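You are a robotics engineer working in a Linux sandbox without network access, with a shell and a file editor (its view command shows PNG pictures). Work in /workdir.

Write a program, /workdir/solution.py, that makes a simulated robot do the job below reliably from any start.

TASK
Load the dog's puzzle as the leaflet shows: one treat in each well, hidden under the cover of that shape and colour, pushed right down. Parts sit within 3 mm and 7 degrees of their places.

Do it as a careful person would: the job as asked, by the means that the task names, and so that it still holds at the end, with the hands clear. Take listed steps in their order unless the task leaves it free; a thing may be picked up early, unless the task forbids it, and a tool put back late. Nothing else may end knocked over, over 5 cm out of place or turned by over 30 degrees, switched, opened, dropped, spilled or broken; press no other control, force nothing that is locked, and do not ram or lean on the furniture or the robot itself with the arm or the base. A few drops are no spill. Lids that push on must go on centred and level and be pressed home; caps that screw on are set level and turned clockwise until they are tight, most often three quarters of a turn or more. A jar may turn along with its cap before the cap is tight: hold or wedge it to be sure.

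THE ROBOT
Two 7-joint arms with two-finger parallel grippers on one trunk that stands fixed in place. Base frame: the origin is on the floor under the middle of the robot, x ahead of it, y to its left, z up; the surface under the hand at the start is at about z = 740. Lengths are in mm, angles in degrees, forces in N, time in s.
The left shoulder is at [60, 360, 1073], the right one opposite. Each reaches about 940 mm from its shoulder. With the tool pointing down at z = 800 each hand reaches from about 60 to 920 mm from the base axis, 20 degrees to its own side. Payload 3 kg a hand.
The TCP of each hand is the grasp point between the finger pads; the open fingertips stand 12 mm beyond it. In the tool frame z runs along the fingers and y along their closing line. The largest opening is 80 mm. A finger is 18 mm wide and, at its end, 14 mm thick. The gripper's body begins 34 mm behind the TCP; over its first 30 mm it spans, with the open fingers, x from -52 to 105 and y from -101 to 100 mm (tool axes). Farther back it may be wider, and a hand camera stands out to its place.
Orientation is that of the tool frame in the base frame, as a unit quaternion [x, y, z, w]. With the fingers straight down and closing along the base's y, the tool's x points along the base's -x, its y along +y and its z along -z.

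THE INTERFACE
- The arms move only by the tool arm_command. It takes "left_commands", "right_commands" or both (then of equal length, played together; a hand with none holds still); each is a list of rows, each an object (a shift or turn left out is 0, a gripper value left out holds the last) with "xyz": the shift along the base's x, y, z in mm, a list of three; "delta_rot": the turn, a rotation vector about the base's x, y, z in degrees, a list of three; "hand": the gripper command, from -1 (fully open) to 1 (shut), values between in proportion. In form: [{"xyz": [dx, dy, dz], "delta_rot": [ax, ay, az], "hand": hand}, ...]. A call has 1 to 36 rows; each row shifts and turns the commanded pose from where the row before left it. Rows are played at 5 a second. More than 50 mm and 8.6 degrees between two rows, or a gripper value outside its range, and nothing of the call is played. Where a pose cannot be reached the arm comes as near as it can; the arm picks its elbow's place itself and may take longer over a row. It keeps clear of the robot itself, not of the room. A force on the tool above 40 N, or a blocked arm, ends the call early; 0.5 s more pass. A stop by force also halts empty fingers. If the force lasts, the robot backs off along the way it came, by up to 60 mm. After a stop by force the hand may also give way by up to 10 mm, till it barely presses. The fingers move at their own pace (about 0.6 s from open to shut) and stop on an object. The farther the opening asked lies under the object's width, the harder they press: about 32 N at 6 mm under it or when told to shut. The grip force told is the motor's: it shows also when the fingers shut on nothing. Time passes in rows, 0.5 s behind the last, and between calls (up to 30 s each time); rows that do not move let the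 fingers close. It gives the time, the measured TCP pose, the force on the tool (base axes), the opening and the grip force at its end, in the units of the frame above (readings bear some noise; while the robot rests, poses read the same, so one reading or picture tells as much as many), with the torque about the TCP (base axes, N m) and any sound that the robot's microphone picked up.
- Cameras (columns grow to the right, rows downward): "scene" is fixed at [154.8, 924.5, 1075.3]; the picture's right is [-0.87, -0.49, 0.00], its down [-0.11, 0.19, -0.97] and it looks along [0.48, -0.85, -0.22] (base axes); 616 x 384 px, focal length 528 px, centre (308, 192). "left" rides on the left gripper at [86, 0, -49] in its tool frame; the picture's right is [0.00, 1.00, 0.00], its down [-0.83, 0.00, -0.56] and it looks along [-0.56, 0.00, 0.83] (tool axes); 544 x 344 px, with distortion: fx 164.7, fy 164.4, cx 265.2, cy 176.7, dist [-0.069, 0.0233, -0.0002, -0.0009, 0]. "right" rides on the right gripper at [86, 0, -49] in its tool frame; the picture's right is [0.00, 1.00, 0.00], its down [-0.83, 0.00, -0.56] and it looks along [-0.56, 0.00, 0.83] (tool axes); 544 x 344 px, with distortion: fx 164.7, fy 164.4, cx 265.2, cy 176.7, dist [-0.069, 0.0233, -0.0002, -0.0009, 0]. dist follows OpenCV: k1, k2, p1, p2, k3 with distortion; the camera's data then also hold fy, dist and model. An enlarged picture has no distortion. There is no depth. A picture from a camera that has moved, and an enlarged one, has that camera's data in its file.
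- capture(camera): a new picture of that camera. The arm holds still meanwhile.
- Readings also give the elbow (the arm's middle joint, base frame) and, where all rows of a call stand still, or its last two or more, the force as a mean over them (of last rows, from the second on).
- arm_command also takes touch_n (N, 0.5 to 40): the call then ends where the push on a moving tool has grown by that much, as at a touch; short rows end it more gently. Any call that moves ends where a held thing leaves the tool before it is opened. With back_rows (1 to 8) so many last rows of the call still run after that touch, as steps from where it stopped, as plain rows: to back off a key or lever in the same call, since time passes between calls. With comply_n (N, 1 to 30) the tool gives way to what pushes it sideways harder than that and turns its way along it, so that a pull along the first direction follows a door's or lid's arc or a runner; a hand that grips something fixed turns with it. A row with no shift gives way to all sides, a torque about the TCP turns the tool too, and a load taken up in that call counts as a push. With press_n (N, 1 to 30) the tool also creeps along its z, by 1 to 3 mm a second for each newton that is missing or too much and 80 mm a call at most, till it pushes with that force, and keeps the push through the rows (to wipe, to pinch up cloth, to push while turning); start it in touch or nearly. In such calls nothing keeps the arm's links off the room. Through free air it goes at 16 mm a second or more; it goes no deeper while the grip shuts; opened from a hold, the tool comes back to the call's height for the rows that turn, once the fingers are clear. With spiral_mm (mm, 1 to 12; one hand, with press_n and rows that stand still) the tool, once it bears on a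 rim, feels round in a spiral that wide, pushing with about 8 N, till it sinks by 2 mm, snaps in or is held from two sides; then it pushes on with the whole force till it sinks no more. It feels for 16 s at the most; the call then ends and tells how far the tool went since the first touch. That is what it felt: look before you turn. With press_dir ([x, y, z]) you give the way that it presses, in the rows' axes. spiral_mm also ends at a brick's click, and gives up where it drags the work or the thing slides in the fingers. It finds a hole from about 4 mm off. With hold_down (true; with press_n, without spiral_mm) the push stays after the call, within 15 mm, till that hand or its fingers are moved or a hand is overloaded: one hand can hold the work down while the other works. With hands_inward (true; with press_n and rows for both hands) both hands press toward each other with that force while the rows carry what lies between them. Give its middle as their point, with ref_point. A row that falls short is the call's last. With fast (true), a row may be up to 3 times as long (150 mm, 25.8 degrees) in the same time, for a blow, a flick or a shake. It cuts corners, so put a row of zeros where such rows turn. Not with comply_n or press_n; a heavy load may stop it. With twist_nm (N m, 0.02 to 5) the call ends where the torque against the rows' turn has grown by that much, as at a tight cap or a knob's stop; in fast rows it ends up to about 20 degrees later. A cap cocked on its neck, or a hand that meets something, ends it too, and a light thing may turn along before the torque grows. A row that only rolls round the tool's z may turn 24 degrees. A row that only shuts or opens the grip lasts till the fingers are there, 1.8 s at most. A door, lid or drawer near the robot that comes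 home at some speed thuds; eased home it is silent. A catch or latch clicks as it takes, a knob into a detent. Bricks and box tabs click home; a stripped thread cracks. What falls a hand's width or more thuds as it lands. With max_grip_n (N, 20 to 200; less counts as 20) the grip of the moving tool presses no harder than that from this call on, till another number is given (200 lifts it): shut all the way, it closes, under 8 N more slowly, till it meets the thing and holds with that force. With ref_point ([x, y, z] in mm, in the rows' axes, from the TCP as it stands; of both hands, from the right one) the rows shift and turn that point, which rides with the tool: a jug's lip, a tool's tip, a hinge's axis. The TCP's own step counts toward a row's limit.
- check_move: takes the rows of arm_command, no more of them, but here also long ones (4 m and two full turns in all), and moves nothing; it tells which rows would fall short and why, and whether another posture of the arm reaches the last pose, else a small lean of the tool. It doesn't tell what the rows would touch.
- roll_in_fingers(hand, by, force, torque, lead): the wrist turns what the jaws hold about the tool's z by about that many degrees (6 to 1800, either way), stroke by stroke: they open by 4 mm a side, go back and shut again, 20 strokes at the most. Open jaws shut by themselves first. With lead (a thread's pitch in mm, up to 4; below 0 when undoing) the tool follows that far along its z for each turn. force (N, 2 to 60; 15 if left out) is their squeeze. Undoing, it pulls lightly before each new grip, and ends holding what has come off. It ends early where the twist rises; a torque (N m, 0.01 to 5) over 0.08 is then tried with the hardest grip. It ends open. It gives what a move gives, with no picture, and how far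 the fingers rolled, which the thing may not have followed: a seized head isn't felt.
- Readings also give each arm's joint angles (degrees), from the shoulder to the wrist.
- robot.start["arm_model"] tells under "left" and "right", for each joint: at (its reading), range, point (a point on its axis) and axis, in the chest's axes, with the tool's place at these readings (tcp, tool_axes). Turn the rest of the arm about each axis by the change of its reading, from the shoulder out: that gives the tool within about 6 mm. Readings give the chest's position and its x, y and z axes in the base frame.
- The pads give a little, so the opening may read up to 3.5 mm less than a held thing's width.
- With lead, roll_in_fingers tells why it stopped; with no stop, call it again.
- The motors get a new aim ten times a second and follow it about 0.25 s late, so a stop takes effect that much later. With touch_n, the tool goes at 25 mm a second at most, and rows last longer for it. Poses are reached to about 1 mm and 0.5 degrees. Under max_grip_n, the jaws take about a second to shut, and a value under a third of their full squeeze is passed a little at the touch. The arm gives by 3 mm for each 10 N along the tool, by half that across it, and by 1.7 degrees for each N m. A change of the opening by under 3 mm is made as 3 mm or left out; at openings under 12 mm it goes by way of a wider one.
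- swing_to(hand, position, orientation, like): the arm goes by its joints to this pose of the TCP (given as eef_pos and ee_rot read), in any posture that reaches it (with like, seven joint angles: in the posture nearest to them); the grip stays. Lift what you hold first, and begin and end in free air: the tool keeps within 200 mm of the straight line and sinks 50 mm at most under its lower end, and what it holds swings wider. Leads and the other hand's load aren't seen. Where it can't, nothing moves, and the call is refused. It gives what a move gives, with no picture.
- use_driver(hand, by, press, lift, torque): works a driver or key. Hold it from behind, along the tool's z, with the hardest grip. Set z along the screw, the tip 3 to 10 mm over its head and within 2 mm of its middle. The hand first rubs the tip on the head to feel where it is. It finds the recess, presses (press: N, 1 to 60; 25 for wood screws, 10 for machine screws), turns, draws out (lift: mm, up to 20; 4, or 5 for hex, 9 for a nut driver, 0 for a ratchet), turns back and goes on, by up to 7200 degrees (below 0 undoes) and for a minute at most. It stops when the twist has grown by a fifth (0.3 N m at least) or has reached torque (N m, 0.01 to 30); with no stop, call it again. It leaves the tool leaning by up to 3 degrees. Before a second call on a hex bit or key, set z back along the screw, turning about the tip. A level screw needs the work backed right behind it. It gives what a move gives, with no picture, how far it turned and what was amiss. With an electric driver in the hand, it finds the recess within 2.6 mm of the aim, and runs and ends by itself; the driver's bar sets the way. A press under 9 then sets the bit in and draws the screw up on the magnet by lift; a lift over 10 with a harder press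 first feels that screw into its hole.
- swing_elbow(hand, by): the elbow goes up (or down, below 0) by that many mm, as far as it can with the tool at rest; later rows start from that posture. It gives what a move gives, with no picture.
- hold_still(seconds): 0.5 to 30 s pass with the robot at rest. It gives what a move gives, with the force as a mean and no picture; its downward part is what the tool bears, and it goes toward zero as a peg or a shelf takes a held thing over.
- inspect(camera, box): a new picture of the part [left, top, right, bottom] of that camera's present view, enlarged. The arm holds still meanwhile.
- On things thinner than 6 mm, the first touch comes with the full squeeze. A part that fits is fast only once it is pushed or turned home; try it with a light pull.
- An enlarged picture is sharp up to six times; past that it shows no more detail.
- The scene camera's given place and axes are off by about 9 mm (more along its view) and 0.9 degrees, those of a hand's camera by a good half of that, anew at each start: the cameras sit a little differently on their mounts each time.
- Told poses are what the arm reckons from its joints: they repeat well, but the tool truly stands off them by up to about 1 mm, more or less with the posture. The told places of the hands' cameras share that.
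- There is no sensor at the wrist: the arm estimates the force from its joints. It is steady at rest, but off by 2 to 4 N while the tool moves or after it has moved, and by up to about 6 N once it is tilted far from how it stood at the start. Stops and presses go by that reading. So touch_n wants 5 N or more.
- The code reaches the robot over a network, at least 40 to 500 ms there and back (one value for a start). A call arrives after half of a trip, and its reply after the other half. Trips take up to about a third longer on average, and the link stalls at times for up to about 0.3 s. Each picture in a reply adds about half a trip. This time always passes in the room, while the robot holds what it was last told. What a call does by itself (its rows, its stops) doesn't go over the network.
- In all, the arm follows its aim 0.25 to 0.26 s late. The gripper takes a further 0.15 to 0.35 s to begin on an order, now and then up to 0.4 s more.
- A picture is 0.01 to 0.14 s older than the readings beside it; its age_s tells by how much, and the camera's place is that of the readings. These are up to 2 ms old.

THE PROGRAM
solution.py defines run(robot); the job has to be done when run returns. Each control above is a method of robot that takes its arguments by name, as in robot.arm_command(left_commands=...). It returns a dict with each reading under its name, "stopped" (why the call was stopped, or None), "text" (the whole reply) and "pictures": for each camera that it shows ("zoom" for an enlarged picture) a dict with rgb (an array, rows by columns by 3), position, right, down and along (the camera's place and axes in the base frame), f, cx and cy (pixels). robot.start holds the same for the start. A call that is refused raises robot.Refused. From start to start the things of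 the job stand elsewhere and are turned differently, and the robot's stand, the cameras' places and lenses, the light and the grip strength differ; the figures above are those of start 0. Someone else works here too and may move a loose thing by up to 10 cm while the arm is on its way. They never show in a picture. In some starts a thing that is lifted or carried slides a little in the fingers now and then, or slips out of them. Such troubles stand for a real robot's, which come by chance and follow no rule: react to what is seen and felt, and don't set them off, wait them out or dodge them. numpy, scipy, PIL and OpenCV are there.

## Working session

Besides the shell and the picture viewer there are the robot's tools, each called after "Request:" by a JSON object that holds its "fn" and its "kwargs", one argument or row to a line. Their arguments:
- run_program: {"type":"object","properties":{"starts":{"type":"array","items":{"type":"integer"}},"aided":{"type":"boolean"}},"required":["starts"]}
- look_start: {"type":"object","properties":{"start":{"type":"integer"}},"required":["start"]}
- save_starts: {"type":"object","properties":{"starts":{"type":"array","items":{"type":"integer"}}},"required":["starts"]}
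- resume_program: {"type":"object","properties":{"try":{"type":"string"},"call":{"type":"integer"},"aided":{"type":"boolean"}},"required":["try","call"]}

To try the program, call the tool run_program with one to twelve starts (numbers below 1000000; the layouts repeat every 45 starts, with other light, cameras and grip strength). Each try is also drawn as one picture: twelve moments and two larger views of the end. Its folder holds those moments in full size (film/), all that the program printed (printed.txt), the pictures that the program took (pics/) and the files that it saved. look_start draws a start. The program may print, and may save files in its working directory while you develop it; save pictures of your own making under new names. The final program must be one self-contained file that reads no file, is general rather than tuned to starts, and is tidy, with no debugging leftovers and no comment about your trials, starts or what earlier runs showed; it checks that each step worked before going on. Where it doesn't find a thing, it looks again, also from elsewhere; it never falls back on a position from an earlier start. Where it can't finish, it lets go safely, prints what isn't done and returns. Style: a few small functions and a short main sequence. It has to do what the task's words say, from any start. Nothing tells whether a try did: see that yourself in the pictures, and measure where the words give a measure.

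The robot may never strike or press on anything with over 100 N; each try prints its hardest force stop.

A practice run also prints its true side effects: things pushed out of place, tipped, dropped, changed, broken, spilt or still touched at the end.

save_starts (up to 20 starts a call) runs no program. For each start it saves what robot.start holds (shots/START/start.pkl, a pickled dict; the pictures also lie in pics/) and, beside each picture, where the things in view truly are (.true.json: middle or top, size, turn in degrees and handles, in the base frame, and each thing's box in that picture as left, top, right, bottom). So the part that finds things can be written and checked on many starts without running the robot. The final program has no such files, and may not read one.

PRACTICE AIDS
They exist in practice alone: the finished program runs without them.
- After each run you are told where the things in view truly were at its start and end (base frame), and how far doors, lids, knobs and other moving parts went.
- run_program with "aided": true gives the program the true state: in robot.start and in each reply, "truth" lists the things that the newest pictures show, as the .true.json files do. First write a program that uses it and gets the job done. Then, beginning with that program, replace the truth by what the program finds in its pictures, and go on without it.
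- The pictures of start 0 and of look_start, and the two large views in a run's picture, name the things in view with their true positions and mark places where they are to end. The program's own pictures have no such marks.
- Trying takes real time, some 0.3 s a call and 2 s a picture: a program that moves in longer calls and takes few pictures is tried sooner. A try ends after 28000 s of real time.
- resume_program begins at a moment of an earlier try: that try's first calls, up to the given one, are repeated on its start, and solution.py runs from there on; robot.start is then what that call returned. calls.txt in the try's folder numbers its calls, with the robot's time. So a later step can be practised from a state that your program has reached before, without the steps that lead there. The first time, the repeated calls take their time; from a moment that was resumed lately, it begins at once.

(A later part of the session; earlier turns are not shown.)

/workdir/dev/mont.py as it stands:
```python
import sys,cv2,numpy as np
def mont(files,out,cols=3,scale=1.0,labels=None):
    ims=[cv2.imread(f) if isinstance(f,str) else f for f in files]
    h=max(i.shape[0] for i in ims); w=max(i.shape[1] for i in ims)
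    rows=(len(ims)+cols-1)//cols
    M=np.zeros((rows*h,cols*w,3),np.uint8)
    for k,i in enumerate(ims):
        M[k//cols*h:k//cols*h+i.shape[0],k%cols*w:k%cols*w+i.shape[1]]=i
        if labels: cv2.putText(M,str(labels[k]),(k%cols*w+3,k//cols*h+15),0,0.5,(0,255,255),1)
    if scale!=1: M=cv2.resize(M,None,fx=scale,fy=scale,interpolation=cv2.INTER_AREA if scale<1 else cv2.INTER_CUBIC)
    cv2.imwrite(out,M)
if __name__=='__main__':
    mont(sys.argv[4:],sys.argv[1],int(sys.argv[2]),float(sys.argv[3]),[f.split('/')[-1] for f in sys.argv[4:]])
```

```bash
cd /workdir && for s in 5 14 9; do echo "=== $s"; grep -n -E "^(load|SETBACK|recover| plan|set_down|   fallen|review|   sits|END)" runs/015_start$s/log.txt | cut -c1-200 | tail -n 45; done
```

```text
=== 5
379:   sits blue 5 True
382:   sits treat 2.4 True
385:   sits treat 2.4 True
388:   sits red 5 False
391:   sits treat 2.4 True
392:load ('red', 'red')
401:   fallen red [565. 219. 789.   0.   0.] -> [574.4 220.2 788.1  91.8   1. ] match 0.90 pics [88, 89, 90, 91]
407:   fallen yellow [679. -54. 759.   0.   0.] -> [ 678.9  -48.5  761.3 -125.9   89.8] match 0.87 pics [92, 93, 94, 95]
408: plan red [574.4 220.2 788.1  91.8   1. ] left Grip(turn=240, lean=0, skew=0, shift=0) goal [575.6 221.5 789.   81.8   0. ] cost 8.8
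420:   sits treat 4.5 True
431:load ('yellow', 'yellow')
432: plan yellow [ 678.9  -48.5  761.3 -125.9   89.8] left Grip(turn=180, lean=-60, skew=0, shift=4) goal [430.  21. 759. 120.   0.] cost 33.5
438:set_down [430.  21. 759. 120.   0.]
445:SETBACK a move of the left arm was refused: row 1 steps farther than a row can; nothing moved pic 96
447:recover yellow
448:set_down [ 678.9  -48.5  761.3 -125.9   89.8]
457:review 
461:   sits blue 5 True
464:   sits treat 2.4 True
467:   sits treat 2.4 True
470:   sits red 5 False
473:   sits treat 2.4 True
474:load ('red', 'red')
483:   fallen red [565. 219. 789.   0.   0.] -> [573.9 220.1 788.2 107.6   0.8] match 0.87 pics [103, 104, 105, 106]
489:   fallen yellow [679. -54. 759.   0.   0.] -> [679.7 -48.4 761.2  55.   89.6] match 0.88 pics [107, 108, 109, 110]
490: plan red [573.9 220.1 788.2 107.6   0.8] left Grip(turn=210, lean=0, skew=0, shift=0) goal [575.6 221.5 789.  111.8   0. ] cost 8.7
502:   sits treat 4.5 True
513:load ('yellow', 'yellow')
514: plan yellow [679.7 -48.4 761.2  55.   89.6] left Grip(turn=240, lean=-60, skew=0, shift=4) goal [430.  21. 759.  60.   0.] cost 33.5
520:set_down [430.  21. 759.  60.   0.]
527:SETBACK a move of the left arm was refused: row 1 steps farther than a row can; nothing moved pic 111
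529:recover yellow
530:set_down [679.7 -48.4 761.2  55.   89.6]
539:review 
543:   sits blue 5 True
546:   sits treat 2.4 True
549:   sits treat 2.4 True
552:   sits red 5 False
555:   sits treat 2.4 True
556:load ('red', 'red')
565:   fallen red [568. 219. 789.   0.   0.] -> [574.5 220.5 788.2 117.5   1.5] match 0.86 pics [118, 119, 120, 121]
571:   fallen yellow [679. -51. 759.   0.   0.] -> [ 680.4  -47.3  761.1 -125.8   89.8] match 0.90 pics [122, 123, 124, 125]
572: plan red [574.5 220.5 788.2 117.5   1.5] left Grip(turn=210, lean=0, skew=0, shift=0) goal [575.6 221.5 789.  111.8   0. ] cost 8.8
584:   sits treat 4.5 True
597:END 7 pics 126 real 975 leaflets [array([877., 246., 740.,   0.,   0.]), array([ 877., -576.,  740.,    0.,    0.])]
=== 14
431:   fallen blue [538. 207. 789.   0.   0.] -> [538. 207. 789.   0.  90.] match 0.00 pics [129, 130, 131, 132]
440:   fallen blue [ 442. -252.  759.    0.    0.] -> [ 430.1 -251.3  758.8   29.8    0.5] match 0.95 pics [134, 135, 136, 137]
441: plan blue [ 430.1 -251.3  758.8   29.8    0.5] left Grip(turn=270, lean=0, skew=0, shift=0) goal [539.8 223.6 789.   35.8   0. ] cost 9.1
453:   sits treat 4.5 True
465:load ('yellow', 'yellow')
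466: plan yellow [518.7 -45.2 759.1  28.1   0. ] left Grip(turn=240, lean=0, skew=0, shift=0) goal [616.9 279.2 789.   35.8   0. ] cost 9.1
479:   sits treat 4.5 True
490:load ('purple', 'purple')
491: plan purple [654.4 -67.1 759.1 -46.6   0. ] left Grip(turn=270, lean=0, skew=0, shift=0) goal [629.7 188.  789.   35.8   0. ] cost 9.0
504:   sits treat 4.5 True
515:load ('green', 'green')
516: plan green [390.5 -81.5 759.1  55.    0. ] right Grip(turn=0, lean=0, skew=0, shift=0) goal [545.6 126.7 789.   35.8   0. ] cost 8.5
530:   sits treat 4.5 True
541:review 
546:   sits blue 5 False
549:   sits green 5 True
552:   sits purple 5 True
555:   sits red 5 True
558:   sits yellow 5 True
559:load ('blue', 'blue')
568:   fallen blue [532. 225. 789.   0.   0.] -> [539.9 222.9 787.4 -71.6  90.9] match 0.67 pics [154, 155, 156, 157]
569: plan blue [539.9 222.9 787.4 -71.6  90.9] left Grip(turn=180, lean=-90, skew=0, shift=4) goal [412.   18.  759.8 120.   90. ] cost 41.1
575:set_down [412.   18.  759.8 120.   90. ]
578:SETBACK the blue cover slipped out of the fingers pic 157
580:recover blue
581:review 
585:   sits treat 2.4 True
588:   sits green 5 True
591:   sits purple 5 True
594:   sits red 5 True
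597:   sits yellow 5 True
598:load ('blue', 'blue')
607:   fallen blue [538. 159. 789.   0.   0.] -> [524.6 168.1 795.3 -74.1 111.5] match 0.53 pics [164, 165, 166, 167]
608:SETBACK there is no way to grip the blue cover pic 167
609:recover blue
610:review 
614:   sits treat 2.4 True
617:   sits green 5 True
620:   sits purple 5 True
623:   sits red 5 True
626:   sits yellow 5 True
627:load ('blue', 'blue')
635:   fallen blue [535. 159. 789.   0.   0.] -> [525.  168.3 796.  -73.4 112.7] match 0.50 pics [174, 175, 176, 177]
636:SETBACK there is no way to grip the blue cover pic 177
638:END 9 pics 177 real 1046 leaflets [array([778., 201., 740.,   2.,   0.]), array([ 841., -534.,  740.,    0.,    0.])]
=== 9
802:   sits treat 2.4 True
805:   sits treat 2.4 True
808:   sits treat 2.4 True
811:   sits treat 2.4 True
812:load ('treat', 'red')
822:   fallen treat [ 847. -474.  753.    0.    0.] -> [ 846.9 -471.   768.1    4.6    1.5] match 0.15 pics [392, 393, 394, 395]
832:   fallen treat [451. 213. 779.   0.   0.] -> [450.3 220.9 770.3 105.7  34. ] match 0.28 pics [399, 400, 401, 402]
847:   fallen treat [ 742. -411.  753.    0.    0.] -> [ 749.3 -406.7  753.9   38.    50.2] match 0.14 pics [410, 411, 412, 413]
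853:   fallen treat [ 811. -420.  753.    0.    0.] -> [ 805.9 -422.5  759.1   41.9   44.8] match 0.26 pics [414, 415, 416, 417]
865:   fallen treat [ 841. -459.  753.    0.    0.] -> [ 836.1 -457.   745.6   77.4   28.1] match 0.14 pics [422, 423, 424, 425]
880:   fallen treat [700. 360. 753.   0.   0.] -> [700. 360. 753.   0.   0.] match 0.00 pics [431, 432, 433, 434]
886:   fallen treat [ 691. -564.  753.    0.    0.] -> [ 690.1 -562.2  751.   -33.4   43.7] match 0.13 pics [435, 436, 437, 438]
892:   fallen treat [ 778. -390.  753.    0.    0.] -> [ 772.  -393.5  744.3  158.8    7.1] match 0.14 pics [439, 440, 441, 442]
896:SETBACK no treat was found pic 443
897:recover treat
898:review 
902:   sits treat 2.4 True
905:   sits treat 2.4 True
908:   sits treat 2.4 True
911:   sits treat 2.4 True
912:load ('treat', 'red')
922:   fallen treat [ 847. -477.  753.    0.    0.] -> [ 847.1 -473.5  768.1   94.3    2. ] match 0.16 pics [450, 451, 452, 453]
932:   fallen treat [451. 213. 779.   0.   0.] -> [449.4 219.6 768.4  13.6  32.7] match 0.30 pics [457, 458, 459, 460]
947:   fallen treat [ 805. -414.  753.    0.    0.] -> [ 808.7 -412.3  748.7 -131.    36.7] match 0.22 pics [468, 469, 470, 471]
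953:   fallen treat [ 742. -411.  753.    0.    0.] -> [ 732.8 -399.6  753.6  -71.8   36. ] match 0.19 pics [472, 473, 474, 475]
966:   fallen treat [ 820. -420.  753.    0.    0.] -> [ 812.3 -426.5  756.8   35.6   45.8] match 0.19 pics [481, 482, 483, 484]
972:   fallen treat [ 832. -450.  753.    0.    0.] -> [ 822.  -449.2  758.9  112.4   42.9] match 0.20 pics [485, 486, 487, 488]
987:   fallen treat [700. 363. 753.   0.   0.] -> [700. 363. 753.   0.   0.] match 0.00 pics [494, 495, 496, 497]
993:   fallen treat [ 679. -444.  753.    0.    0.] -> [ 675.7 -443.9  745.3  -33.5   27.4] match 0.17 pics [498, 499, 500, 501]
997:SETBACK no treat was found pic 502
998:recover treat
999:review 
1003:   sits treat 2.4 True
1006:   sits treat 2.4 True
1009:   sits treat 2.4 True
1012:   sits treat 2.4 True
1013:load ('treat', 'red')
1023:   fallen treat [ 844. -474.  753.    0.    0.] -> [ 846.7 -474.3  768.4   95.4    5.5] match 0.15 pics [509, 510, 511, 512]
1033:   fallen treat [448. 213. 779.   0.   0.] -> [ 450.2  220.8  770.3 -172.3   33.4] match 0.28 pics [515, 516, 517, 518]
1048:   fallen treat [ 814. -420.  753.    0.    0.] -> [ 805.9 -422.6  759.3  -49.3   43.8] match 0.26 pics [526, 527, 528, 529]
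1054:   fallen treat [ 742. -411.  753.    0.    0.] -> [ 732.6 -399.8  753.1  -68.3   35.6] match 0.20 pics [530, 531, 532, 533]
1073:   fallen treat [700. 363. 753.   0.   0.] -> [700. 363. 753.   0.   0.] match 0.00 pics [542, 543, 544, 545]
1079:   fallen treat [ 751. -570.  753.    0.    0.] -> [ 753.8 -566.7  758.5  101.1   41.3] match 0.22 pics [546, 547, 548, 549]
1083:SETBACK no treat was found pic 550
1085:END 4 pics 550 real 2254 leaflets [array([943., 279., 740.,   2.,   0.]), array([ 934., -480.,  740.,   -2.,    0.])]
```

```bash
cd /workdir && sed -n 270,300p runs/015_start5/log.txt | cut -c1-220; echo ...; sed -n 430,472p runs/015_start5/log.txt | cut -c1-220
```

```text
  L t418 n1  [668.7 -42.1 860.3 -35.   33.5] gap 61.9 F [-1.3, -1.0, 2.4] J [ 161  -64 -120   99  -96   33   53] 
  L t419 n5  [669.2 -42.5 809.7 -35.5  33.5] gap 61.9 F [-1.3, -0.8, 1.3] J [ 160  -74 -118   96 -106   36   54] 
  L t422 n8 {'touch_n': 9} [669.5 -42.1 765.7 -35.   33. ] gap 61.9 F [-1.5, -0.7, -0.5] J [ 162  -78 -121   93 -110   35   56] 
  L t424 n3 {'max_grip_n': 20} [669.6 -42.1 765.7 -34.9  33. ] gap 47.9 F [-1.6, -0.8, -0.5] J [ 162  -78 -121   93 -110   35   56] 
set_down [430.  21. 759. 120.   0.]
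  L t426 n5  [669.3 -41.5 829.9 -35.   33.3] gap 47.9 F [-0.2, -0.9, 1.0] J [ 159  -73 -116   98 -104   38   53] 
  L t429 n21  [531.5  -5.9 829.8 -49.6 -20.9] gap 47.9 F [-2.0, -0.3, -1.9] J [164 -91 -92  92 -82 107  27] 
lower (array([432. ,  17.5, 770. , -60. , -60. ]), np.float64(766.0))
  L t430 n14  [531.4  -4.7 830.1 -49.5 -21.5] gap 47.9 F [-0.8, 0.0, -1.4] J [164 -91 -92  92 -82 107  27] 
  L t439 n36 {'touch_n': 6} [497.7  21.  808.8 -51.4 -30.9] gap 47.9 F [-2.3, -1.9, -2.8] J [164 -93 -93  93 -80 115  28] 
  L t440 n36 {'touch_n': 6} [497.7  21.  808.8 -51.5 -30.9] gap 47.9 F [-2.4, -2.0, -2.9] J [164 -93 -93  93 -80 115  28] 
SETBACK a move of the left arm was refused: row 1 steps farther than a row can; nothing moved pic 66
  L t440 n15 {'touch_n': 6} [497.7  21.  808.8 -51.5 -30.9] gap 47.9 F [-2.4, -2.0, -2.9] J [164 -93 -93  93 -80 115  28] 
recover yellow
set_down [ 677.2  -50.2  761.7 -125.6   89.9]
  L t441 n3  [497.4  21.4 830.2 -51.4 -30.9] gap 47.9 F [-1.1, -1.9, -1.2] J [164 -89 -94  93 -75 114  28] 
  L t445 n16  [668.4 -43.6 809.9 -35.3  33.3] gap 47.9 F [-2.0, -0.2, -0.8] J [ 155  -86 -108   97 -114   47   50] 
lower (array([668.1, -43.7, 765.1, -35.3,  33.4]), np.float64(761.1))
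  L t447 n6  [667.9 -44.4 779.3 -35.3  33.4] gap 47.9 F [-0.2, 1.1, 1.1] J [ 156  -89 -110   95 -118   45   51] 
  L t451 n15 {'touch_n': 6} [668.1 -43.1 765.8 -35.3  33.4] gap 47.9 F [-1.6, 0.5, 0.7] J [ 158  -87 -113   94 -117   42   52] stopped in row 13 (left hand): the force on the tool changed by as much as was asked; the com
  L t452 n1  [668.1 -43.2 765.8 -35.3  33.4] gap 61.9 F [-1.7, 0.5, 0.5] J [ 158  -87 -113   94 -117   42   52] 
  L t454 n5  [667.9 -43.  845.8 -35.3  33.5] gap 61.9 F [-1.6, -1.4, 1.9] J [ 154  -81 -107   99 -110   46   50] 
  L t455 n3  [668.4 -43.1 860.2 -35.3  33.5] gap 61.9 F [-0.5, 0.1, 0.5] J [ 154  -80 -106  100 -108   47   49] 
review 
  L t458 n11  [663.1 167.4 950.2 -42.8   0.2] gap 61.9 F [-0.8, -0.5, 0.4] J [135 -69 -94 102 -70  82  12] 
   fit review measure_well blue [669.6 208.  770.   -8.2   0. ] d [-1.4 -0.7 -0.2 -0.1  0. ] match 0.87 pic 67
   fit sits_right measure blue [668.2 207.3 788.8  -8.3   0. ] d [ 1.2 -0.2 -0.   0.1  0. ] match 0.92 pic 67
   sits blue 5 True
   fit review measure_well green [606.5 134.3 770.   -8.2   0. ] d [-1.1 -0.2  0.1 -0.1  0. ] match 1.00 pic 68
   fit sits_right measure treat [605.4 134.1 779.1  -8.2   0. ] d [-1.  -0.9 -0.1  1.   0.1] match 0.90 pic 68
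   sits treat 2.4 True
...
  L t700 n4  [574.9 221.4 854.4 -38.3   1.2] gap 14.1 F [-1.4, 0.5, -0.2] J [ 124  -52 -108  126  -65   54   18] 
load ('yellow', 'yellow')
 plan yellow [ 678.9  -48.5  761.3 -125.9   89.8] left Grip(turn=180, lean=-60, skew=0, shift=4) goal [430.  21. 759. 120.   0.] cost 33.5
  L t703 n11  [670.4 -40.8 860.3 -35.4  33.4] gap 14.1 F [0.3, -1.6, 2.8] J [ 159  -67 -118   99  -98   36   52] 
  L t705 n1  [670.4 -40.8 860.3 -35.4  33.4] gap 61.9 F [0.3, -1.6, 2.8] J [ 159  -67 -118   99  -98   36   52] 
  L t707 n6  [671.  -40.2 809.9 -35.3  33. ] gap 61.9 F [-1.3, 0.0, 4.6] J [ 160  -74 -118   96 -105   36   53] 
  L t710 n8 {'touch_n': 9} [671.1 -40.4 764.5 -35.4  33.5] gap 61.9 F [-0.4, -0.4, 3.3] J [ 162  -79 -121   92 -110   34   55] 
  L t712 n3 {'max_grip_n': 20} [671.1 -40.4 764.6 -35.4  33.5] gap 47.9 F [-0.4, -0.4, 3.3] J [ 162  -79 -121   92 -110   34   55] 
set_down [430.  21. 759. 120.   0.]
  L t714 n5  [671.  -40.2 830.5 -35.4  33.5] gap 47.9 F [-0.7, 1.5, 0.6] J [ 158  -73 -116   98 -104   37   52] 
  L t717 n21  [532.   -5.7 829.8 -49.7 -21.4] gap 47.9 F [-0.9, 0.8, 0.9] J [164 -91 -92  91 -82 108  27] 
lower (array([432. ,  17.5, 770. , -60. , -60. ]), np.float64(766.0))
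  L t718 n13  [531.2  -4.5 829.6 -49.6 -21.4] gap 47.9 F [-1.3, 1.3, 1.1] J [164 -91 -92  92 -82 107  27] 
  L t726 n36 {'touch_n': 6} [500.2  21.  809.6 -50.9 -31. ] gap 47.9 F [-1.7, -0.5, 0.5] J [164 -94 -92  92 -80 116  28] 
  L t727 n36 {'touch_n': 6} [500.3  21.  809.6 -50.9 -31. ] gap 47.9 F [-1.6, -0.6, 0.5] J [164 -94 -92  92 -80 116  28] 
SETBACK a move of the left arm was refused: row 1 steps farther than a row can; nothing moved pic 96
  L t727 n14 {'touch_n': 6} [500.3  21.  809.6 -50.9 -31. ] gap 47.9 F [-1.6, -0.6, 0.5] J [164 -94 -92  92 -80 116  28] 
recover yellow
set_down [ 678.9  -48.5  761.3 -125.9   89.8]
  L t729 n3  [500.6  21.4 829.3 -50.9 -30.8] gap 47.9 F [0.3, -1.1, -0.5] J [164 -91 -92  93 -77 116  28] 
  L t733 n16  [668.9 -41.2 810.2 -35.3  33. ] gap 47.9 F [0.8, -1.0, 3.5] J [ 155  -85 -108   98 -114   46   50] 
lower (array([669.8, -42. , 764.6, -35.4,  33.3]), np.float64(760.6))
  L t735 n6  [670.1 -41.7 779.1 -35.3  33.4] gap 47.9 F [0.1, -1.1, 1.9] J [ 156  -88 -111   95 -116   44   50] 
  L t738 n15 {'touch_n': 6} [670.  -42.6 764.7 -35.3  33.4] gap 47.9 F [0.7, -1.5, 1.4] J [ 157  -89 -112   94 -118   43   51] stopped in row 14 (left hand): the force on the tool changed by as much as was asked; the com
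  L t739 n1  [670.  -42.6 764.7 -35.3  33.4] gap 61.9 F [0.5, -1.5, 1.4] J [ 157  -89 -112   94 -118   43   51] 
  L t741 n5  [670.  -42.3 844.9 -35.3  33.6] gap 61.9 F [-1.3, -1.3, 3.5] J [ 154  -83 -106   99 -111   48   49] 
  L t742 n3  [669.9 -42.4 859.7 -35.4  33.5] gap 61.9 F [-0.6, -2.6, 1.8] J [ 153  -82 -105  100 -109   49   48] 
review 
  L t746 n12  [663.4 167.2 949.8 -42.8  -0. ] gap 61.9 F [-1.5, 0.1, 0.6] J [135 -71 -93 102 -72  84  13] 
   fit review measure_well blue [669.6 208.  770.   -8.2   0. ] d [-1.5 -0.6 -0.3 -0.1  0. ] match 0.83 pic 97
   fit sits_right measure blue [668.1 207.5 788.7  -8.3   0. ] d [ 1.3 -0.1 -0.   0.1  0. ] match 0.92 pic 97
   sits blue 5 True
   fit review measure_well green [606.5 134.3 770.   -8.2   0. ] d [-1.1 -0.1  0.1 -0.1  0. ] match 1.00 pic 98
   fit sits_right measure treat [605.4 134.2 779.1  -8.2   0. ] d [-1.  -0.9 -0.1  1.2  0.1] match 0.91 pic 98
   sits treat 2.4 True
   fit review measure_well purple [709.5 120.  770.   -8.2   0. ] d [-1.7  0.5 -0.3 -0.   0. ] match 1.00 pic 99
   fit sits_right measure treat [707.8 120.4 778.7  -8.2   0. ] d [ 0.7  1.6 -0.  -0.7  0. ] match 1.00 pic 99
   sits treat 2.4 True
   fit review measure_well red [575.6 221.5 770.   -8.2   0. ] d [-0.7 -0.6 -0.3  0.   0. ] match 0.79 pic 100
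   fit sits_right measure red [574.8 220.9 788.7  -8.2   0. ] d [0. 0. 0. 0. 0.] match 0.00 pic 100
   sits red 5 False
   fit review measure_well yellow [763.7 194.5 770.   -8.2   0. ] d [-1.9 -0.6 -0.5 -0.   0. ] match 1.00 pic 101
   fit sits_right measure treat [761.7 193.9 778.5  -8.2   0. ] d [-0.7 -0.6 -0.  -0.3 -0. ] match 1.00 pic 101
```

```bash
cd /workdir && grep -n -B14 -A3 "SETBACK" runs/015_start14/log.txt | cut -c1-220 | sed -n 20,90p
```

```text
259-  R t399 n1  [ 418.4 -192.6  844.   -69.2   -0. ] gap 80.0 F [0.2, 1.5, 2.0] J [ -5   4  29 157  -5  20  98] 
260-  R t403 n17  [ 379.3 -268.8  843.5   15.9    0.1] gap 80.0 F [-2.4, -2.4, 0.6] J [  0  -5  18 168   5  16  -3] 
261-  R t407 n17  [ 459.7 -314.2  844.   105.9   -0.2] gap 80.0 F [-1.9, 0.6, 1.3] J [  1   4   5 156  -2  21 -98] 
262-  R t411 n17  [ 505.5 -240.   844.3  190.6    0.3] gap 80.0 F [0.3, 1.8, 2.2] J [   1   11   13  145   -6   25 -171] 
263-   fallen blue [ 442. -252.  759.    0.    0.] -> [ 431.5 -250.5  760.7 -170.9   90.4] match 0.92 pics [74, 75, 76, 77]
264- plan blue [ 431.5 -250.5  760.7 -170.9   90.4] right Grip(turn=0, lean=35, skew=0, shift=4) goal [ 430. -252.  759.   30.    0.] cost 29.0
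265-  R t422 n36  [ 441.7 -246.2  859.5   29.3  -55.5] gap 80.0 F [0.2, 1.1, 2.4] J [ 22  29  -2 116  -7  91  -6] 
266-  R t424 n1  [ 441.7 -246.2  859.5   29.3  -55.5] gap 60.0 F [0.1, 1.1, 2.5] J [ 22  29  -2 116  -7  91  -6] 
267-  R t426 n6  [ 440.5 -245.6  809.6   29.3  -55.2] gap 60.0 F [0.0, -2.4, 2.3] J [ 22  34  -2 115  -7  86  -5] 
268-  R t428 n8 {'touch_n': 9} [ 441.4 -245.   765.3   29.3  -55.2] gap 60.0 F [-0.1, -0.1, 0.3] J [ 22  40  -1 113  -7  82  -5] 
269-  R t431 n3 {'max_grip_n': 20} [ 441.7 -244.9  764.8   29.2  -55.5] gap 40.3 F [1.0, 1.2, 3.2] J [ 22  41  -1 112  -7  82  -5] 
270-set_down [ 430. -252.  759.   30.    0.]
271-  R t433 n5  [ 441.6 -245.1  830.2   29.3  -55.6] gap 40.3 F [-0.6, -1.6, 1.5] J [ 22  32  -1 115  -7  88  -5] 
272-  R t438 n1  [ 434.2 -249.2  830.2   29.4   -7.8] gap 54.2 F [-0.3, 1.3, -0.2] J [102  39 -76 148  57  46 -51] 
273:SETBACK the blue cover slipped out of the fingers pic 77
274-  R t438 n18  [ 434.2 -249.2  830.2   29.4   -7.8] gap 54.2 F [-0.3, 1.3, -0.2] J [102  39 -76 148  57  46 -51] 
275-recover blue
276-  R t439 n3  [ 434.  -249.6  859.9   29.4   -7.8] gap 54.2 F [-1.7, 0.2, -0.2] J [108  38 -84 149  52  49 -49] 
--
300-  R t457 n18  [ 457.6 -150.6  843.8  -65.4    0.1] gap 54.2 F [-0.3, 0.5, 1.0] J [115  74 -83 140  84  73  43] 
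301-  R t458 n1  [ 457.6 -150.7  843.8  -65.4    0.1] gap 80.0 F [-0.3, 0.5, 1.0] J [115  74 -83 140  84  73  43] 
302-  R t462 n17  [ 422.5 -230.9  843.8   19.2    0.3] gap 80.0 F [-1.2, 0.4, 1.1] J [117  67 -85 152  84  68 -52] 
303-  R t466 n17  [ 505.9 -271.5  844.5  109.4   -0.1] gap 80.0 F [-1.7, 0.5, 0.9] J [  96   62  -80  139   77   63 -147] 
304-  R t471 n17  [ 547.5 -193.   844.2  194.6   -0.3] gap 80.0 F [-0.9, -0.6, 1.6] J [  80   34  -58  131   48   40 -209] 
305-   fallen blue [ 484. -210.  759.    0.    0.] -> [ 477.  -221.6  759.9 -150.6  179.3] match 0.93 pics [84, 85, 86, 87]
306- plan blue [ 477.  -221.6  759.9 -150.6  179.3] right Grip(turn=0, lean=-145, skew=0, shift=4) goal [ 430.  -252.   759.8  -33.4   90. ] cost 49.1
307-  R t482 n33  [ 471.8 -225.6  859.7   29.7   35.3] gap 80.0 F [-0.2, 2.0, 0.4] J [  99   20  -71  150  130   21 -122] 
308-  R t484 n1  [ 471.8 -225.6  859.7   29.7   35.3] gap 60.0 F [-0.2, 2.1, 0.4] J [  99   20  -71  150  130   21 -122] 
309-  R t486 n5  [ 474.  -223.6  815.9   29.7   35.3] gap 60.0 F [1.5, 1.9, 0.9] J [  92   32  -62  149  137   31 -121] 
310-  R t488 n8 {'touch_n': 9} [ 473.  -223.4  770.5   29.2   35.3] gap 60.0 F [-1.6, -0.2, 1.5] J [  87   41  -55  147  144   37 -122] 
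311-  R t491 n3 {'max_grip_n': 20} [ 473.  -223.3  770.6   29.3   34.9] gap 40.3 F [-1.0, 0.8, 0.0] J [  87   41  -55  147  143   37 -122] 
312-set_down [ 430.  -252.   759.8  -33.4   90. ]
313-  R t494 n1  [ 473.4 -223.4  830.4   29.2   34.8] gap 54.2 F [-1.2, 2.5, -0.3] J [  94   28  -65  150  134   27 -120] 
314:SETBACK the blue cover slipped out of the fingers pic 87
315-  R t494 n4  [ 473.4 -223.4  830.4   29.2   34.8] gap 54.2 F [-1.2, 2.5, -0.3] J [  94   28  -65  150  134   27 -120] 
316-recover blue
317-  R t495 n3  [ 473.4 -223.4  860.3   29.2   34.8] gap 54.2 F [-2.2, -0.5, -0.9] J [  99   20  -71  150  130   21 -120] 
--
564-  L t990 n1  [ 595.8  212.6  874.2 -191.     0.1] gap 80.0 F [0.1, 0.6, 0.0] J [ 142  -31 -126  124  -38   43 -150] 
565-  L t994 n17  [ 550.7  288.5  874.  -105.8    0.1] gap 80.0 F [0.0, 0.6, 0.7] J [ 136  -17 -130  138  -24   34  -80] 
566-  L t999 n17  [470.1 242.4 874.  -15.9   0.1] gap 80.0 F [-0.1, 1.9, 0.1] J [ 140   -3 -125  152   -5   27    4] 
567-  L t1003 n17  [509.2 164.3 873.7  69.1  -0.2] gap 80.0 F [-1.0, 3.3, 0.9] J [ 150  -17 -129  139  -24   33  109] 
568-   fallen blue [532. 225. 789.   0.   0.] -> [539.9 222.9 787.4 -71.6  90.9] match 0.67 pics [154, 155, 156, 157]
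569- plan blue [539.9 222.9 787.4 -71.6  90.9] left Grip(turn=180, lean=-90, skew=0, shift=4) goal [412.   18.  759.8 120.   90. ] cost 41.1
570-  L t1012 n22  [539.8 224.1 859.7 -53.6   0.7] gap 80.0 F [-0.7, 2.3, 1.4] J [ 127  -34 -114  135  -49   41   -4] 
571-  L t1014 n1  [539.8 224.1 859.7 -53.6   0.7] gap 60.0 F [-0.7, 2.3, 1.5] J [ 127  -34 -114  135  -49   41   -4] 
572-  L t1016 n4  [539.6 222.8 838.2 -53.5   1. ] gap 60.0 F [0.3, 2.0, 0.5] J [ 130  -36 -119  134  -53   39   -2] 
573-  L t1018 n8 {'touch_n': 9} [539.7 223.  793.2 -53.5   1.1] gap 60.0 F [0.7, 1.4, 0.9] J [ 137  -40 -127  132  -60   36    3] 
574-  L t1021 n3 {'max_grip_n': 20} [539.7 223.  793.2 -53.5   1. ] gap 40.3 F [0.7, 1.4, 1.0] J [ 137  -40 -127  132  -60   36    2] 
575-set_down [412.   18.  759.8 120.   90. ]
576-  L t1022 n5  [539.  223.  859.7 -53.5   1. ] gap 40.3 F [-0.1, 2.2, 0.3] J [ 128  -33 -115  135  -49   40   -4] 
577-  L t1026 n1  [460.5  95.5 860.8 -57.5   0.1] gap 54.5 F [-0.7, 1.4, 0.2] J [ 142  -31 -112  138  -49   40   10] 
578:SETBACK the blue cover slipped out of the fingers pic 157
579-  L t1026 n12  [460.5  95.5 860.8 -57.5   0.1] gap 54.5 F [-0.7, 1.4, 0.2] J [ 142  -31 -112  138  -49   40   10] 
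580-recover blue
581-review 
--
594-   sits red 5 True
595-   fit review measure_well yellow [616.9 279.2 770.   35.8   0. ] d [-1.1 -0.7  0.   0.   0. ] match 1.00 pic 162
596-   fit sits_right measure yellow [615.8 278.5 789.   35.8   0. ] d [ 0.1 -0.6 -0.  -0.1  0. ] match 0.97 pic 162
597-   sits yellow 5 True
598-load ('blue', 'blue')
599-find_parts 
600-  L t1032 n13  [ 469.1  330.2 1050.4    0.     0.2] gap 54.5 F [0.0, 1.5, -0.5] J [ 65 -41 -55 143 -36  67  33] 
601-   wide 163
602-  L t1040 n36  [ 599.4  139.1  873.9 -197.8   -0.3] gap 54.5 F [-0.7, 1.1, 0.9] J [ 134  -67 -101  115  -73   71 -134] 
603-  L t1042 n1  [ 599.4  139.1  874.  -197.8   -0.3] gap 80.0 F [-0.7, 1.2, 0.8] J [ 134  -67 -101  115  -73   71 -134] 
604-  L t1046 n17  [ 563.8  218.2  874.5 -112.7    0.2] gap 80.0 F [0.0, 1.0, -0.7] J [ 120  -57 -101  127  -68   62  -54] 
605-  L t1050 n17  [478.3 184.6 874.2 -23.   -0. ] gap 80.0 F [0.7, 2.1, -0.2] J [ 118  -39 -100  142  -58   48   40] 
606-  L t1054 n17  [507.5 101.1 873.7  62.4  -0.1] gap 80.0 F [-0.4, 2.0, 1.1] J [ 149  -27 -121  132  -38   39  119] 
607-   fallen blue [538. 159. 789.   0.   0.] -> [524.6 168.1 795.3 -74.1 111.5] match 0.53 pics [164, 165, 166, 167]
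```

```bash
cd /workdir && ls runs/015_start14 | head -20; grep -n "SQUEEZE\|max_grip" /tmp/src_012/*.py | head; grep -n -B8 -A2 "SETBACK" runs/015_start14/log.txt | cut -c1-220 | sed -n 8,26p; head -c 1500 runs/015_start14/calls.txt
```

```text
calls.txt
film
film.png
log.txt
o001.jpg
o002.jpg
o003.jpg
o004.jpg
o011.jpg
o012.jpg
o013.jpg
o014.jpg
o015.jpg
o016.jpg
o017.jpg
o018.jpg
o019.jpg
o020.jpg
o021.jpg
o022.jpg
/tmp/src_012/b_arm.py:102:        self.command([{"hand": 1}] + [STILL] * 2, max_grip_n=force)
107-   fit remeasure measure treat [688.7 497.8 753.8   5.4   0. ] d [0. 0. 0. 0. 0.] match 0.00 pic 38
108:SETBACK the treat is not where it was pic 38
109-recover treat
110-  L t141 n6  [688.1 497.4 860.2 -84.8  -0.2] gap 37.7 F [0.0, 1.2, -0.2] J [ -8  32  -4 106   3  42 -99] 
--
265-  R t422 n36  [ 441.7 -246.2  859.5   29.3  -55.5] gap 80.0 F [0.2, 1.1, 2.4] J [ 22  29  -2 116  -7  91  -6] 
266-  R t424 n1  [ 441.7 -246.2  859.5   29.3  -55.5] gap 60.0 F [0.1, 1.1, 2.5] J [ 22  29  -2 116  -7  91  -6] 
267-  R t426 n6  [ 440.5 -245.6  809.6   29.3  -55.2] gap 60.0 F [0.0, -2.4, 2.3] J [ 22  34  -2 115  -7  86  -5] 
268-  R t428 n8 {'touch_n': 9} [ 441.4 -245.   765.3   29.3  -55.2] gap 60.0 F [-0.1, -0.1, 0.3] J [ 22  40  -1 113  -7  82  -5] 
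269-  R t431 n3 {'max_grip_n': 20} [ 441.7 -244.9  764.8   29.2  -55.5] gap 40.3 F [1.0, 1.2, 3.2] J [ 22  41  -1 112  -7  82  -5] 
270-set_down [ 430. -252.  759.   30.    0.]
271-  R t433 n5  [ 441.6 -245.1  830.2   29.3  -55.6] gap 40.3 F [-0.6, -1.6, 1.5] J [ 22  32  -1 115  -7  88  -5] 
272-  R t438 n1  [ 434.2 -249.2  830.2   29.4   -7.8] gap 54.2 F [-0.3, 1.3, -0.2] J [102  39 -76 148  57  46 -51] 
273:SETBACK the blue cover slipped out of the fingers pic 77
274-  R t438 n18  [ 434.2 -249.2  830.2   29.4   -7.8] gap 54.2 F [-0.3, 1.3, -0.2] J [102  39 -76 148  57  46 -51] 
275-recover blue
--
306- plan blue [ 477.  -221.6  759.9 -150.6  179.3] right Grip(turn=0, lean=-145, skew=0, shift=4) goal [ 430.  -252.   759.8  -33.4   90. ] cost 49.1
307-  R t482 n33  [ 471.8 -225.6  859.7   29.7   35.3] gap 80.0 F [-0.2, 2.0, 0.4] J [  99   20  -71  150  130   21 -122] 
1 2.6 s arm_command
2 4.8 s arm_command
3 4.9 s capture
4 7.4 s arm_command
5 7.6 s capture
6 10.7 s arm_command
7 14.1 s arm_command
8 14.3 s capture
9 16.6 s arm_command
10 16.7 s capture
11 20.1 s arm_command
12 20.2 s inspect
13 23.9 s arm_command
14 24.0 s inspect
15 27.5 s arm_command
16 27.7 s inspect
17 33.4 s arm_command
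18 37.0 s arm_command
19 37.1 s inspect
20 40.6 s arm_command
21 40.8 s inspect
22 44.5 s arm_command
23 44.6 s inspect
24 51.8 s arm_command
25 52.0 s capture
26 52.4 s inspect
27 52.6 s inspect
28 52.8 s inspect
29 53.0 s inspect
30 53.3 s inspect
31 53.5 s inspect
32 53.9 s inspect
33 54.2 s inspect
34 54.5 s inspect
35 54.7 s inspect
36 55.0 s inspect
37 55.2 s inspect
38 55.5 s inspect
39 60.3 s arm_command
40 61.7 s arm_command
41 61.9 s inspect
42 63.8 s arm_command
43 66.6 s arm_command
44 66.7 s inspect
45 69.4 s arm_command
46 71.1 s arm_command
47 74.3 s arm_command
48 74.4 s inspect
49 76.6 s arm_command
50 79.4 s arm_command
51 80.4 s arm_command
52 82.0 s arm_command
53 82.2 s inspect
54 85.3 s arm_command
55 86.3 s arm_command
56 86.5 s inspect
57 88.4 s arm_command
58 91.2 s arm_command
59 91.3 s inspect
60 93.8 s arm_command
61 95.5 s arm_command
62 98.5 s arm_command
63 98.6 s inspect
64 100.7 s arm_command
65 103.6 s arm_command
66 104.8 s arm_command
67 106.4 s arm_command
68 106.5 s inspect
69 109.3 s arm_command
70 110.3 s arm_command
71 110.4 s inspect
72 112.3 s arm_command
73 115.2 s arm_command
74 115.3 s inspect
75 118.0 s 
```

```bash
cd /workdir && grep -n -B12 -A3 "SETBACK" runs/015_start9/log.txt | cut -c1-240 | sed -n 1,60p
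```

```text
36-   standing treat [715. 552. 753.   0.   0.] -> [710.5 548.1 753.   14.9   0. ] match 1.00 pic 24
37-  L t76 n9  [ 610.1  200.2 1050.4    0.1   -0.3] gap 80.0 F [1.1, 0.7, -0.6] J [-14   6  31 115  -3  60  19] 
38-   wide 25
39-   standing blue [565. 294. 789.   0.   0.] -> [567.1 298.7 789.   -4.4   0. ] match 0.47 pic 26
40-   standing blue [859.  54. 759.   0.   0.] -> [859.5  53.8 759.   53.6   0. ] match 0.89 pic 27
41-load ('treat', 'red')
42- plan treat [603.4 471.7 753.   17.8   0. ] left Grip(turn=270, lean=0, skew=0, shift=0) goal [480.3 310.2 779.   -4.6   0. ] cost 4.2
43-  L t83 n19  [603.3 471.4 859.6 -72.4   0. ] gap 80.0 F [-0.3, 1.3, -1.9] J [-28  21  16 126 -10  34 -77] 
44-  L t86 n1  [603.3 471.4 859.8 -72.4   0. ] gap 37.7 F [-0.3, 1.2, -1.9] J [-28  21  16 126 -10  34 -77] 
45-   fit remeasure measure treat [603.4 471.7 753.   17.8   0. ] d [ 2.6 -0.2  0.6 -0.1  0. ] match 1.00 pic 28
46-  L t88 n6  [605.4 471.7 809.4 -72.4   0. ] gap 37.7 F [1.3, -0.2, -0.5] J [-26  28  14 125 -13  28 -75] 
47-  L t91 n8 {'touch_n': 9} [606.9 472.4 774.1 -72.4   0. ] gap 37.7 F [-1.6, -0.1, 0.4] J [-25  33  12 124 -15  25 -73] stopped in row 6 (left hand): the force on the tool changed by as much as was asked; the commanded pose now li
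48:SETBACK the left arm was stopped on its way pic 28
49-recover treat
50-  L t93 n5  [606.6 471.5 859.4 -72.3  -0. ] gap 37.7 F [-1.8, 0.7, -0.6] J [-28  22  16 125 -10  35 -77] 
51-load ('treat', 'red')
--
191- plan blue [859.5  53.8 759.   53.6   0. ] left Grip(turn=270, lean=20, skew=0, shift=8) goal [508.   0. 759.  60.   0.] cost 25.5
192-  R t306 n25  [ 379.6 -519.7 1050.2    0.2   -0.1] gap 12.8 F [0.1, 1.3, -0.4] J [-35 -33   8 154   5  60 -31] 
193-  L t312 n23  [853.5  59.2 860.  -36.4  20. ] gap 30.7 F [0.0, 0.0, -1.6] J [-140  -72  137   51   56   53  -36] 
194-  L t314 n1  [853.5  59.3 860.3 -36.4  20. ] gap 59.7 F [-0.1, 0.1, -1.6] J [-140  -72  137   51   56   53  -36] 
195-   fit remeasure measure blue [859.5  53.8 759.   53.6   0. ] d [ 0.4 -1.5  1.3  0.1  0. ] match 1.00 pic 58
196-  L t316 n5  [853.3  57.  815.1 -36.4  20.3] gap 59.7 F [0.1, 1.2, -2.2] J [-141  -78  138   48   58   50  -36] 
197-  L t319 n8 {'touch_n': 9} [853.1  56.5 771.9 -36.3  20.1] gap 59.7 F [-1.3, -0.6, -2.4] J [-143  -84  139   41   58   49  -35] 
198-   fit remeasure measure blue [859.9  52.3 760.3  53.7   0. ] d [ 1.  -0.8 -1.2 -0.   0. ] match 1.00 pic 59
199-  L t322 n4 {'touch_n': 9} [855.2  56.9 770.3 -36.3  19.7] gap 59.7 F [-0.4, -0.3, -1.1] J [-145  -86  138   37   57   50  -33] 
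200-  L t324 n3 {'max_grip_n': 20} [855.2  56.9 770.2 -36.3  19.7] gap 40.3 F [-0.4, -0.3, -1.1] J [-145  -86  138   37   57   50  -33] 
201-set_down [508.   0. 759.  60.   0.]
202-  L t328 n1  [854.7  56.7 830.1 -36.3  19.8] gap 53.9 F [1.0, -0.3, -0.7] J [-141  -77  137   47   58   52  -36] 
203:SETBACK the blue cover slipped out of the fingers pic 59
204-  L t328 n4  [854.7  56.7 830.1 -36.3  19.8] gap 53.9 F [1.0, -0.3, -0.7] J [-141  -77  137   47   58   52  -36] 
205-recover blue
206-  L t329 n3  [854.5  56.9 860.1 -36.3  19.8] gap 53.9 F [-0.2, -1.1, -2.0] J [-140  -74  136   49   58   54  -36] 
--
240-  L t400 n19  [ 609.6  200.1 1049.9   -0.     0.2] gap 79.8 F [-1.4, -0.8, -0.6] J [-44  11  63 115 -12  60  24] 
241-   wide 74
242-  L t405 n13  [782.2  98.2 843.9 -20.   -0.1] gap 79.8 F [-1.3, 0.1, -0.8] J [ -4  65  41  63 -41  66  16] 
243-   fallen blue [886.  60. 759.   0.   0.] -> [885.3  58.1 759.8 177.9  87.2] match 0.94 pics [75]
244- plan red [481.  311.  788.8 145.4   0.5] left Grip(turn=150, lean=0, skew=0, shift=0) goal [480.3 310.2 789.  145.4   0. ] cost 8.7
245-  L t410 n13  [480.7 310.4 859.8 -64.4   0. ] gap 79.8 F [0.5, 0.2, -2.0] J [-77  25  77 149 -46  34 -25] 
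246-  L t412 n1  [480.8 310.3 859.8 -64.4   0. ] gap 62.9 F [0.6, 0.2, -2.0] J [-77  25  77 149 -46  34 -25] 
247-  L t413 n4  [481.2 311.6 845.2 -64.8   0.4] gap 62.9 F [0.4, 0.2, -0.4] J [-72  26  71 148 -49  32 -24] 
248-  L t416 n8 {'touch_n': 9} [481.1 310.6 799.1 -64.8   0.4] gap 62.9 F [0.7, 0.7, -1.0] J [-59  31  56 146 -60  29 -16] 
249-  L t419 n3 {'max_grip_n': 20} [481.2 310.6 799.1 -64.7   0.4] gap 42.6 F [-0.3, 0.4, 0.0] J [-59  31  56 146 -60  29 -16] 
250-  L t421 n4  [481.  310.8 830.  -64.7   0.3] gap 42.6 F [-1.4, 0.7, -1.5] J [-67  26  65 148 -52  30 -22] 
251-  L t424 n1  [480.6 310.2 898.4 -64.7  -0. ] gap 57.1 F [0.3, 0.9, -1.1] J [-91  24  93 149 -40  39 -29] 
252:SETBACK the red cover slipped out of the fingers pic 75
253-  L t424 n6  [480.6 310.2 898.4 -64.7  -0. ] gap 57.1 F [0.3, 0.9, -1.1] J [-91  24  93 149 -40  39 -29] 
254-recover red
255-review 
--
350-  R t707 n17  [ 733.3 -635.   838.4   72.8   -0. ] gap 79.8 F [0.0, 0.7, -0.5] J [-61  68  59  78 -59  67 -69] 
351-  R t712 n17  [ 811.  -596.5  837.9  157.9   -0.5] gap 79.8 F [-0.9, 1.4, -0.2] J [ -45   79   63   51  -64   76 -157] 
352-   fallen treat [ 751. -573.  753.    0.    0.] -> [ 748.6 -567.5  757.9  103.7   41.8] match 0.21 pics [130, 131, 132, 133]
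353-  R t723 n36  [ 718.3 -514.4  860.4  -68.6    0.3] gap 79.8 F [0.3, 1.1, -0.4] J [-52  49  47  95 -43  55  80] 
354-  R t725 n8  [ 706.2 -500.8  837.1 -102.7   -0.2] gap 79.8 F [0.8, 0.1, 0.1] J [-49  47  42  99 -40  50 114] 
355-  R t730 n17  [ 628.6 -543.8  838.8  -17.9    0.2] gap 79.8 F [-0.9, 0.4, -1.0] J [-71  47  56 113 -53  50  33] 
356-  R t735 n17  [ 672.1 -626.   837.6   72.    -0.1] gap 79.8 F [-0.5, 1.4, -1.4] J [-73  63  63  96 -63  63 -63] 
357-  R t740 n17  [ 751.4 -589.4  837.9  157.2   -0.2] gap 79.8 F [-1.0, 1.8, 0.1] J [ -60   74   67   77  -68   72 -147] 
358-   fallen treat [ 691. -564.  753.    0.    0.] -> [ 688.2 -569.5  754.1   79.8   41. ] match 0.12 pics [134, 135, 136, 137]
```

```bash
cd /workdir && grep -n "shut(" /tmp/src_012/*.py; for d in runs/01[1-5]_*; do [ -f $d/log.txt ] && echo $d $(grep -c "max_grip_n" $d/log.txt) $(grep -o "max_grip_n': [0-9]*" $d/log.txt | sort | uniq -c | tr '\n' ' ') "|" $(grep SETBACK $d/log.txt | grep -i "slip\|left the\|lost\|fingers" | cut -c9-50 | tr '\n' ';'); done; sed -n 225,264p runs/015_start14/log.txt | cut -c1-200
```

```text
/tmp/src_012/b_arm.py:101:    def shut(self, force):
/tmp/src_012/d_job.py:139:    arm.shut(kind.squeeze)
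runs/011_start0 10 5 max_grip_n': 20 5 max_grip_n': 30 |
runs/011_start1 0 |
runs/011_start11 0 |
runs/011_start4 0 |
runs/011_start5 8 5 max_grip_n': 20 3 max_grip_n': 30 | the left arm was stopped: stopped in row 5;the yellow cover slipped out of the finger;
runs/011_start9 3 3 max_grip_n': 20 |
runs/012_start1 3 3 max_grip_n': 20 |
runs/012_start11 12 6 max_grip_n': 20 6 max_grip_n': 30 |
runs/012_start14 11 6 max_grip_n': 20 5 max_grip_n': 30 | the left arm was stopped: stopped in row 5;the purple cover slipped out of the finger;
runs/012_start16 13 6 max_grip_n': 20 7 max_grip_n': 30 | the treat slipped out of the fingers pic 2;
runs/012_start20 11 5 max_grip_n': 20 6 max_grip_n': 30 |
runs/012_start21 11 5 max_grip_n': 20 6 max_grip_n': 30 | the blue cover slipped out of the fingers ;
runs/012_start4 12 5 max_grip_n': 20 7 max_grip_n': 30 |
runs/012_start9 3 3 max_grip_n': 20 |
runs/013_start0 0 |
runs/014_start2 3 3 max_grip_n': 30 |
runs/014_start3 3 3 max_grip_n': 30 |
runs/014_start7 5 5 max_grip_n': 30 |
runs/014_start8 4 4 max_grip_n': 30 |
runs/015_start1 19 19 max_grip_n': 20 |
runs/015_start14 17 17 max_grip_n': 20 | the blue cover slipped out of the fingers ;the blue cover slipped out of the fingers ;the blue cover slipped out of the fingers ;
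runs/015_start5 17 17 max_grip_n': 20 | the yellow cover slipped out of the finger;
runs/015_start9 8 8 max_grip_n': 20 | the blue cover slipped out of the fingers ;the red cover slipped out of the fingers p;
  R t308 n23  [687.5  30.7 859.6  30.9  29.5] gap 54.2 F [-0.7, 1.9, -0.5] J [ 22  41   8 102 -26   8  21] 
  R t310 n1  [687.5  30.7 859.8  30.9  29.5] gap 60.3 F [-0.6, 2.0, -0.5] J [ 22  41   8 102 -26   8  21] 
  R t312 n6  [688.   32.  806.9  30.9  29.6] gap 60.3 F [-1.2, 1.2, 2.8] J [ 25  48   5  99 -26   4  22] 
  R t314 n8 {'touch_n': 9} [687.9  30.9 761.5  30.9  29.5] gap 60.3 F [-2.7, 0.6, 0.5] J [ 27  54   2  96 -26   1  23] 
  R t317 n3 {'max_grip_n': 20} [687.9  30.8 761.6  30.9  29.6] gap 40.3 F [-2.8, 0.8, 0.6] J [ 27  54   2  96 -26   1  23] 
set_down [ 430. -252.  759.   30.    0.]
  R t318 n5  [688.   30.9 830.1  30.9  29.5] gap 40.3 F [-0.5, 0.5, 0.1] J [ 23  45   7 100 -29   6  24] 
  R t322 n17  [ 433.2 -249.7  814.7   29.8  -60. ] gap 40.3 F [2.4, -0.6, 0.8] J [  5  37  16 113 -15  92   2] 
lower (array([ 433.5, -250. ,  770. ,   30. ,  -60. ]), np.float64(766.0))
  R t324 n6  [ 433.4 -250.7  783.9   29.8  -60. ] gap 40.3 F [0.7, 0.1, 1.2] J [  6  41  15 111 -16  90   2] 
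  R t327 n14 {'touch_n': 6} [ 433.5 -249.7  773.5   29.8  -60.1] gap 40.3 F [1.3, 0.6, 1.6] J [  6  43  15 111 -16  89   3] stopped in row 10 (right hand): the force on the tool changed by as much as 
  R t328 n1  [ 433.5 -249.7  773.4   29.8  -60.1] gap 54.2 F [1.1, 0.6, 1.5] J [  6  43  15 111 -16  89   3] 
  R t329 n5  [ 433.2 -249.5  853.7   29.9  -60. ] gap 54.2 F [-0.4, -0.3, -0.4] J [  5  32  16 114 -14  96   1] 
load ('blue', 'blue')
find_parts 
  R t334 n19  [ 378.9 -519.7 1049.7   -0.1    0.3] gap 54.2 F [-2.3, 0.5, -1.3] J [-17 -34  -9 154  -6  59 -22] 
  L t336 n9  [ 470.   330.1 1050.2    0.2   -0.1] gap 80.0 F [0.0, 2.3, 0.7] J [ 124   40 -125  143   35   67  -24] 
   wide 63
  L t344 n35  [ 585.4  209.8  873.5 -191.6    0. ] gap 80.0 F [-0.4, 0.9, 0.9] J [ 143  -28 -128  126  -35   41 -152] 
  L t348 n17  [ 538.3  283.5  874.2 -106.8   -0. ] gap 80.0 F [0.3, -0.1, 0.2] J [ 137  -15 -130  140  -22   32  -82] 
  L t353 n17  [457.8 241.2 874.4 -16.7  -0. ] gap 80.0 F [0.1, 1.8, 1.5] J [ 139    0 -122  154    0   26    0] 
  L t357 n17  [495.8 161.3 873.3  68.2  -0. ] gap 80.0 F [-0.4, 1.3, 0.8] J [ 150  -15 -128  141  -22   32  109] 
   fallen blue [520. 222. 789.   0.   0.] -> [520. 222. 789. 180.  90.] match 0.00 pics [64, 65, 66, 67]
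  L t363 n17  [ 609.3  200.8 1050.6   -0.     0.2] gap 80.0 F [0.1, 0.7, -0.1] J [ 139  -10 -120  115   -9   60   23] 
   wide 68
  L t371 n35  [ 598.4  192.1  873.9 -192.9   -0.4] gap 80.0 F [1.1, 0.8, 0.7] J [ 134  -44 -114  121  -53   52 -141] 
  L t375 n17  [ 555.1  269.2  874.3 -107.8    0.1] gap 80.0 F [0.7, -0.4, 0.5] J [ 127  -25 -119  135  -37   38  -72] 
  L t380 n17  [473.6 226.  873.7 -18.1   0.1] gap 80.0 F [0.1, 0.7, 1.1] J [ 135   -6 -119  150  -11   28    8] 
  L t384 n17  [510.4 146.7 873.8  67.3  -0.2] gap 80.0 F [0.1, 1.8, 0.1] J [ 154  -18 -130  137  -24   34  110] 
   fallen blue [535. 207. 789.   0.   0.] -> [535. 207. 789. 180.  90.] match 0.00 pics [69, 70, 71, 72]
  L t390 n15  [ 379.6  519.1 1049.6    0.1    0.1] gap 80.0 F [1.5, 0.8, 0.5] J [ 116   40 -144  153   25   64  -47] 
  R t393 n14  [ 600.8 -169.6 1050.3   -0.    -0.3] gap 54.2 F [-1.5, 1.2, 1.0] J [  2   6  18 115  -2  60  20] 
   wide 73
  R t398 n18  [ 418.5 -192.6  843.9  -69.2   -0. ] gap 54.2 F [0.3, 1.4, 1.9] J [ -5   4  29 157  -5  20  98] 
  R t399 n1  [ 418.4 -192.6  844.   -69.2   -0. ] gap 80.0 F [0.2, 1.5, 2.0] J [ -5   4  29 157  -5  20  98] 
  R t403 n17  [ 379.3 -268.8  843.5   15.9    0.1] gap 80.0 F [-2.4, -2.4, 0.6] J [  0  -5  18 168   5  16  -3] 
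  R t407 n17  [ 459.7 -314.2  844.   105.9   -0.2] gap 80.0 F [-1.9, 0.6, 1.3] J [  1   4   5 156  -2  21 -98] 
  R t411 n17  [ 505.5 -240.   844.3  190.6    0.3] gap 80.0 F [0.3, 1.8, 2.2] J [   1   11   13  145   -6   25 -171] 
   fallen blue [ 442. -252.  759.    0.    0.] -> [ 431.5 -250.5  760.7 -170.9   90.4] match 0.92 pics [74, 75, 76, 77]
 plan blue [ 431.5 -250.5  760.7 -170.9   90.4] right Grip(turn=0, lean=35, skew=0, shift=4) goal [ 430. -252.  759.   30.    0.] cost 29.0
```

```bash
cd /workdir && python3 dev/mont.py dev/m.png 4 0.8 runs/015_start14/o07[4-7].jpg runs/015_start14/o08[4-7].jpg runs/015_start14/o13[4-7].jpg runs/015_start14/o15[4-7].jpg
```

```text
(no output)
```

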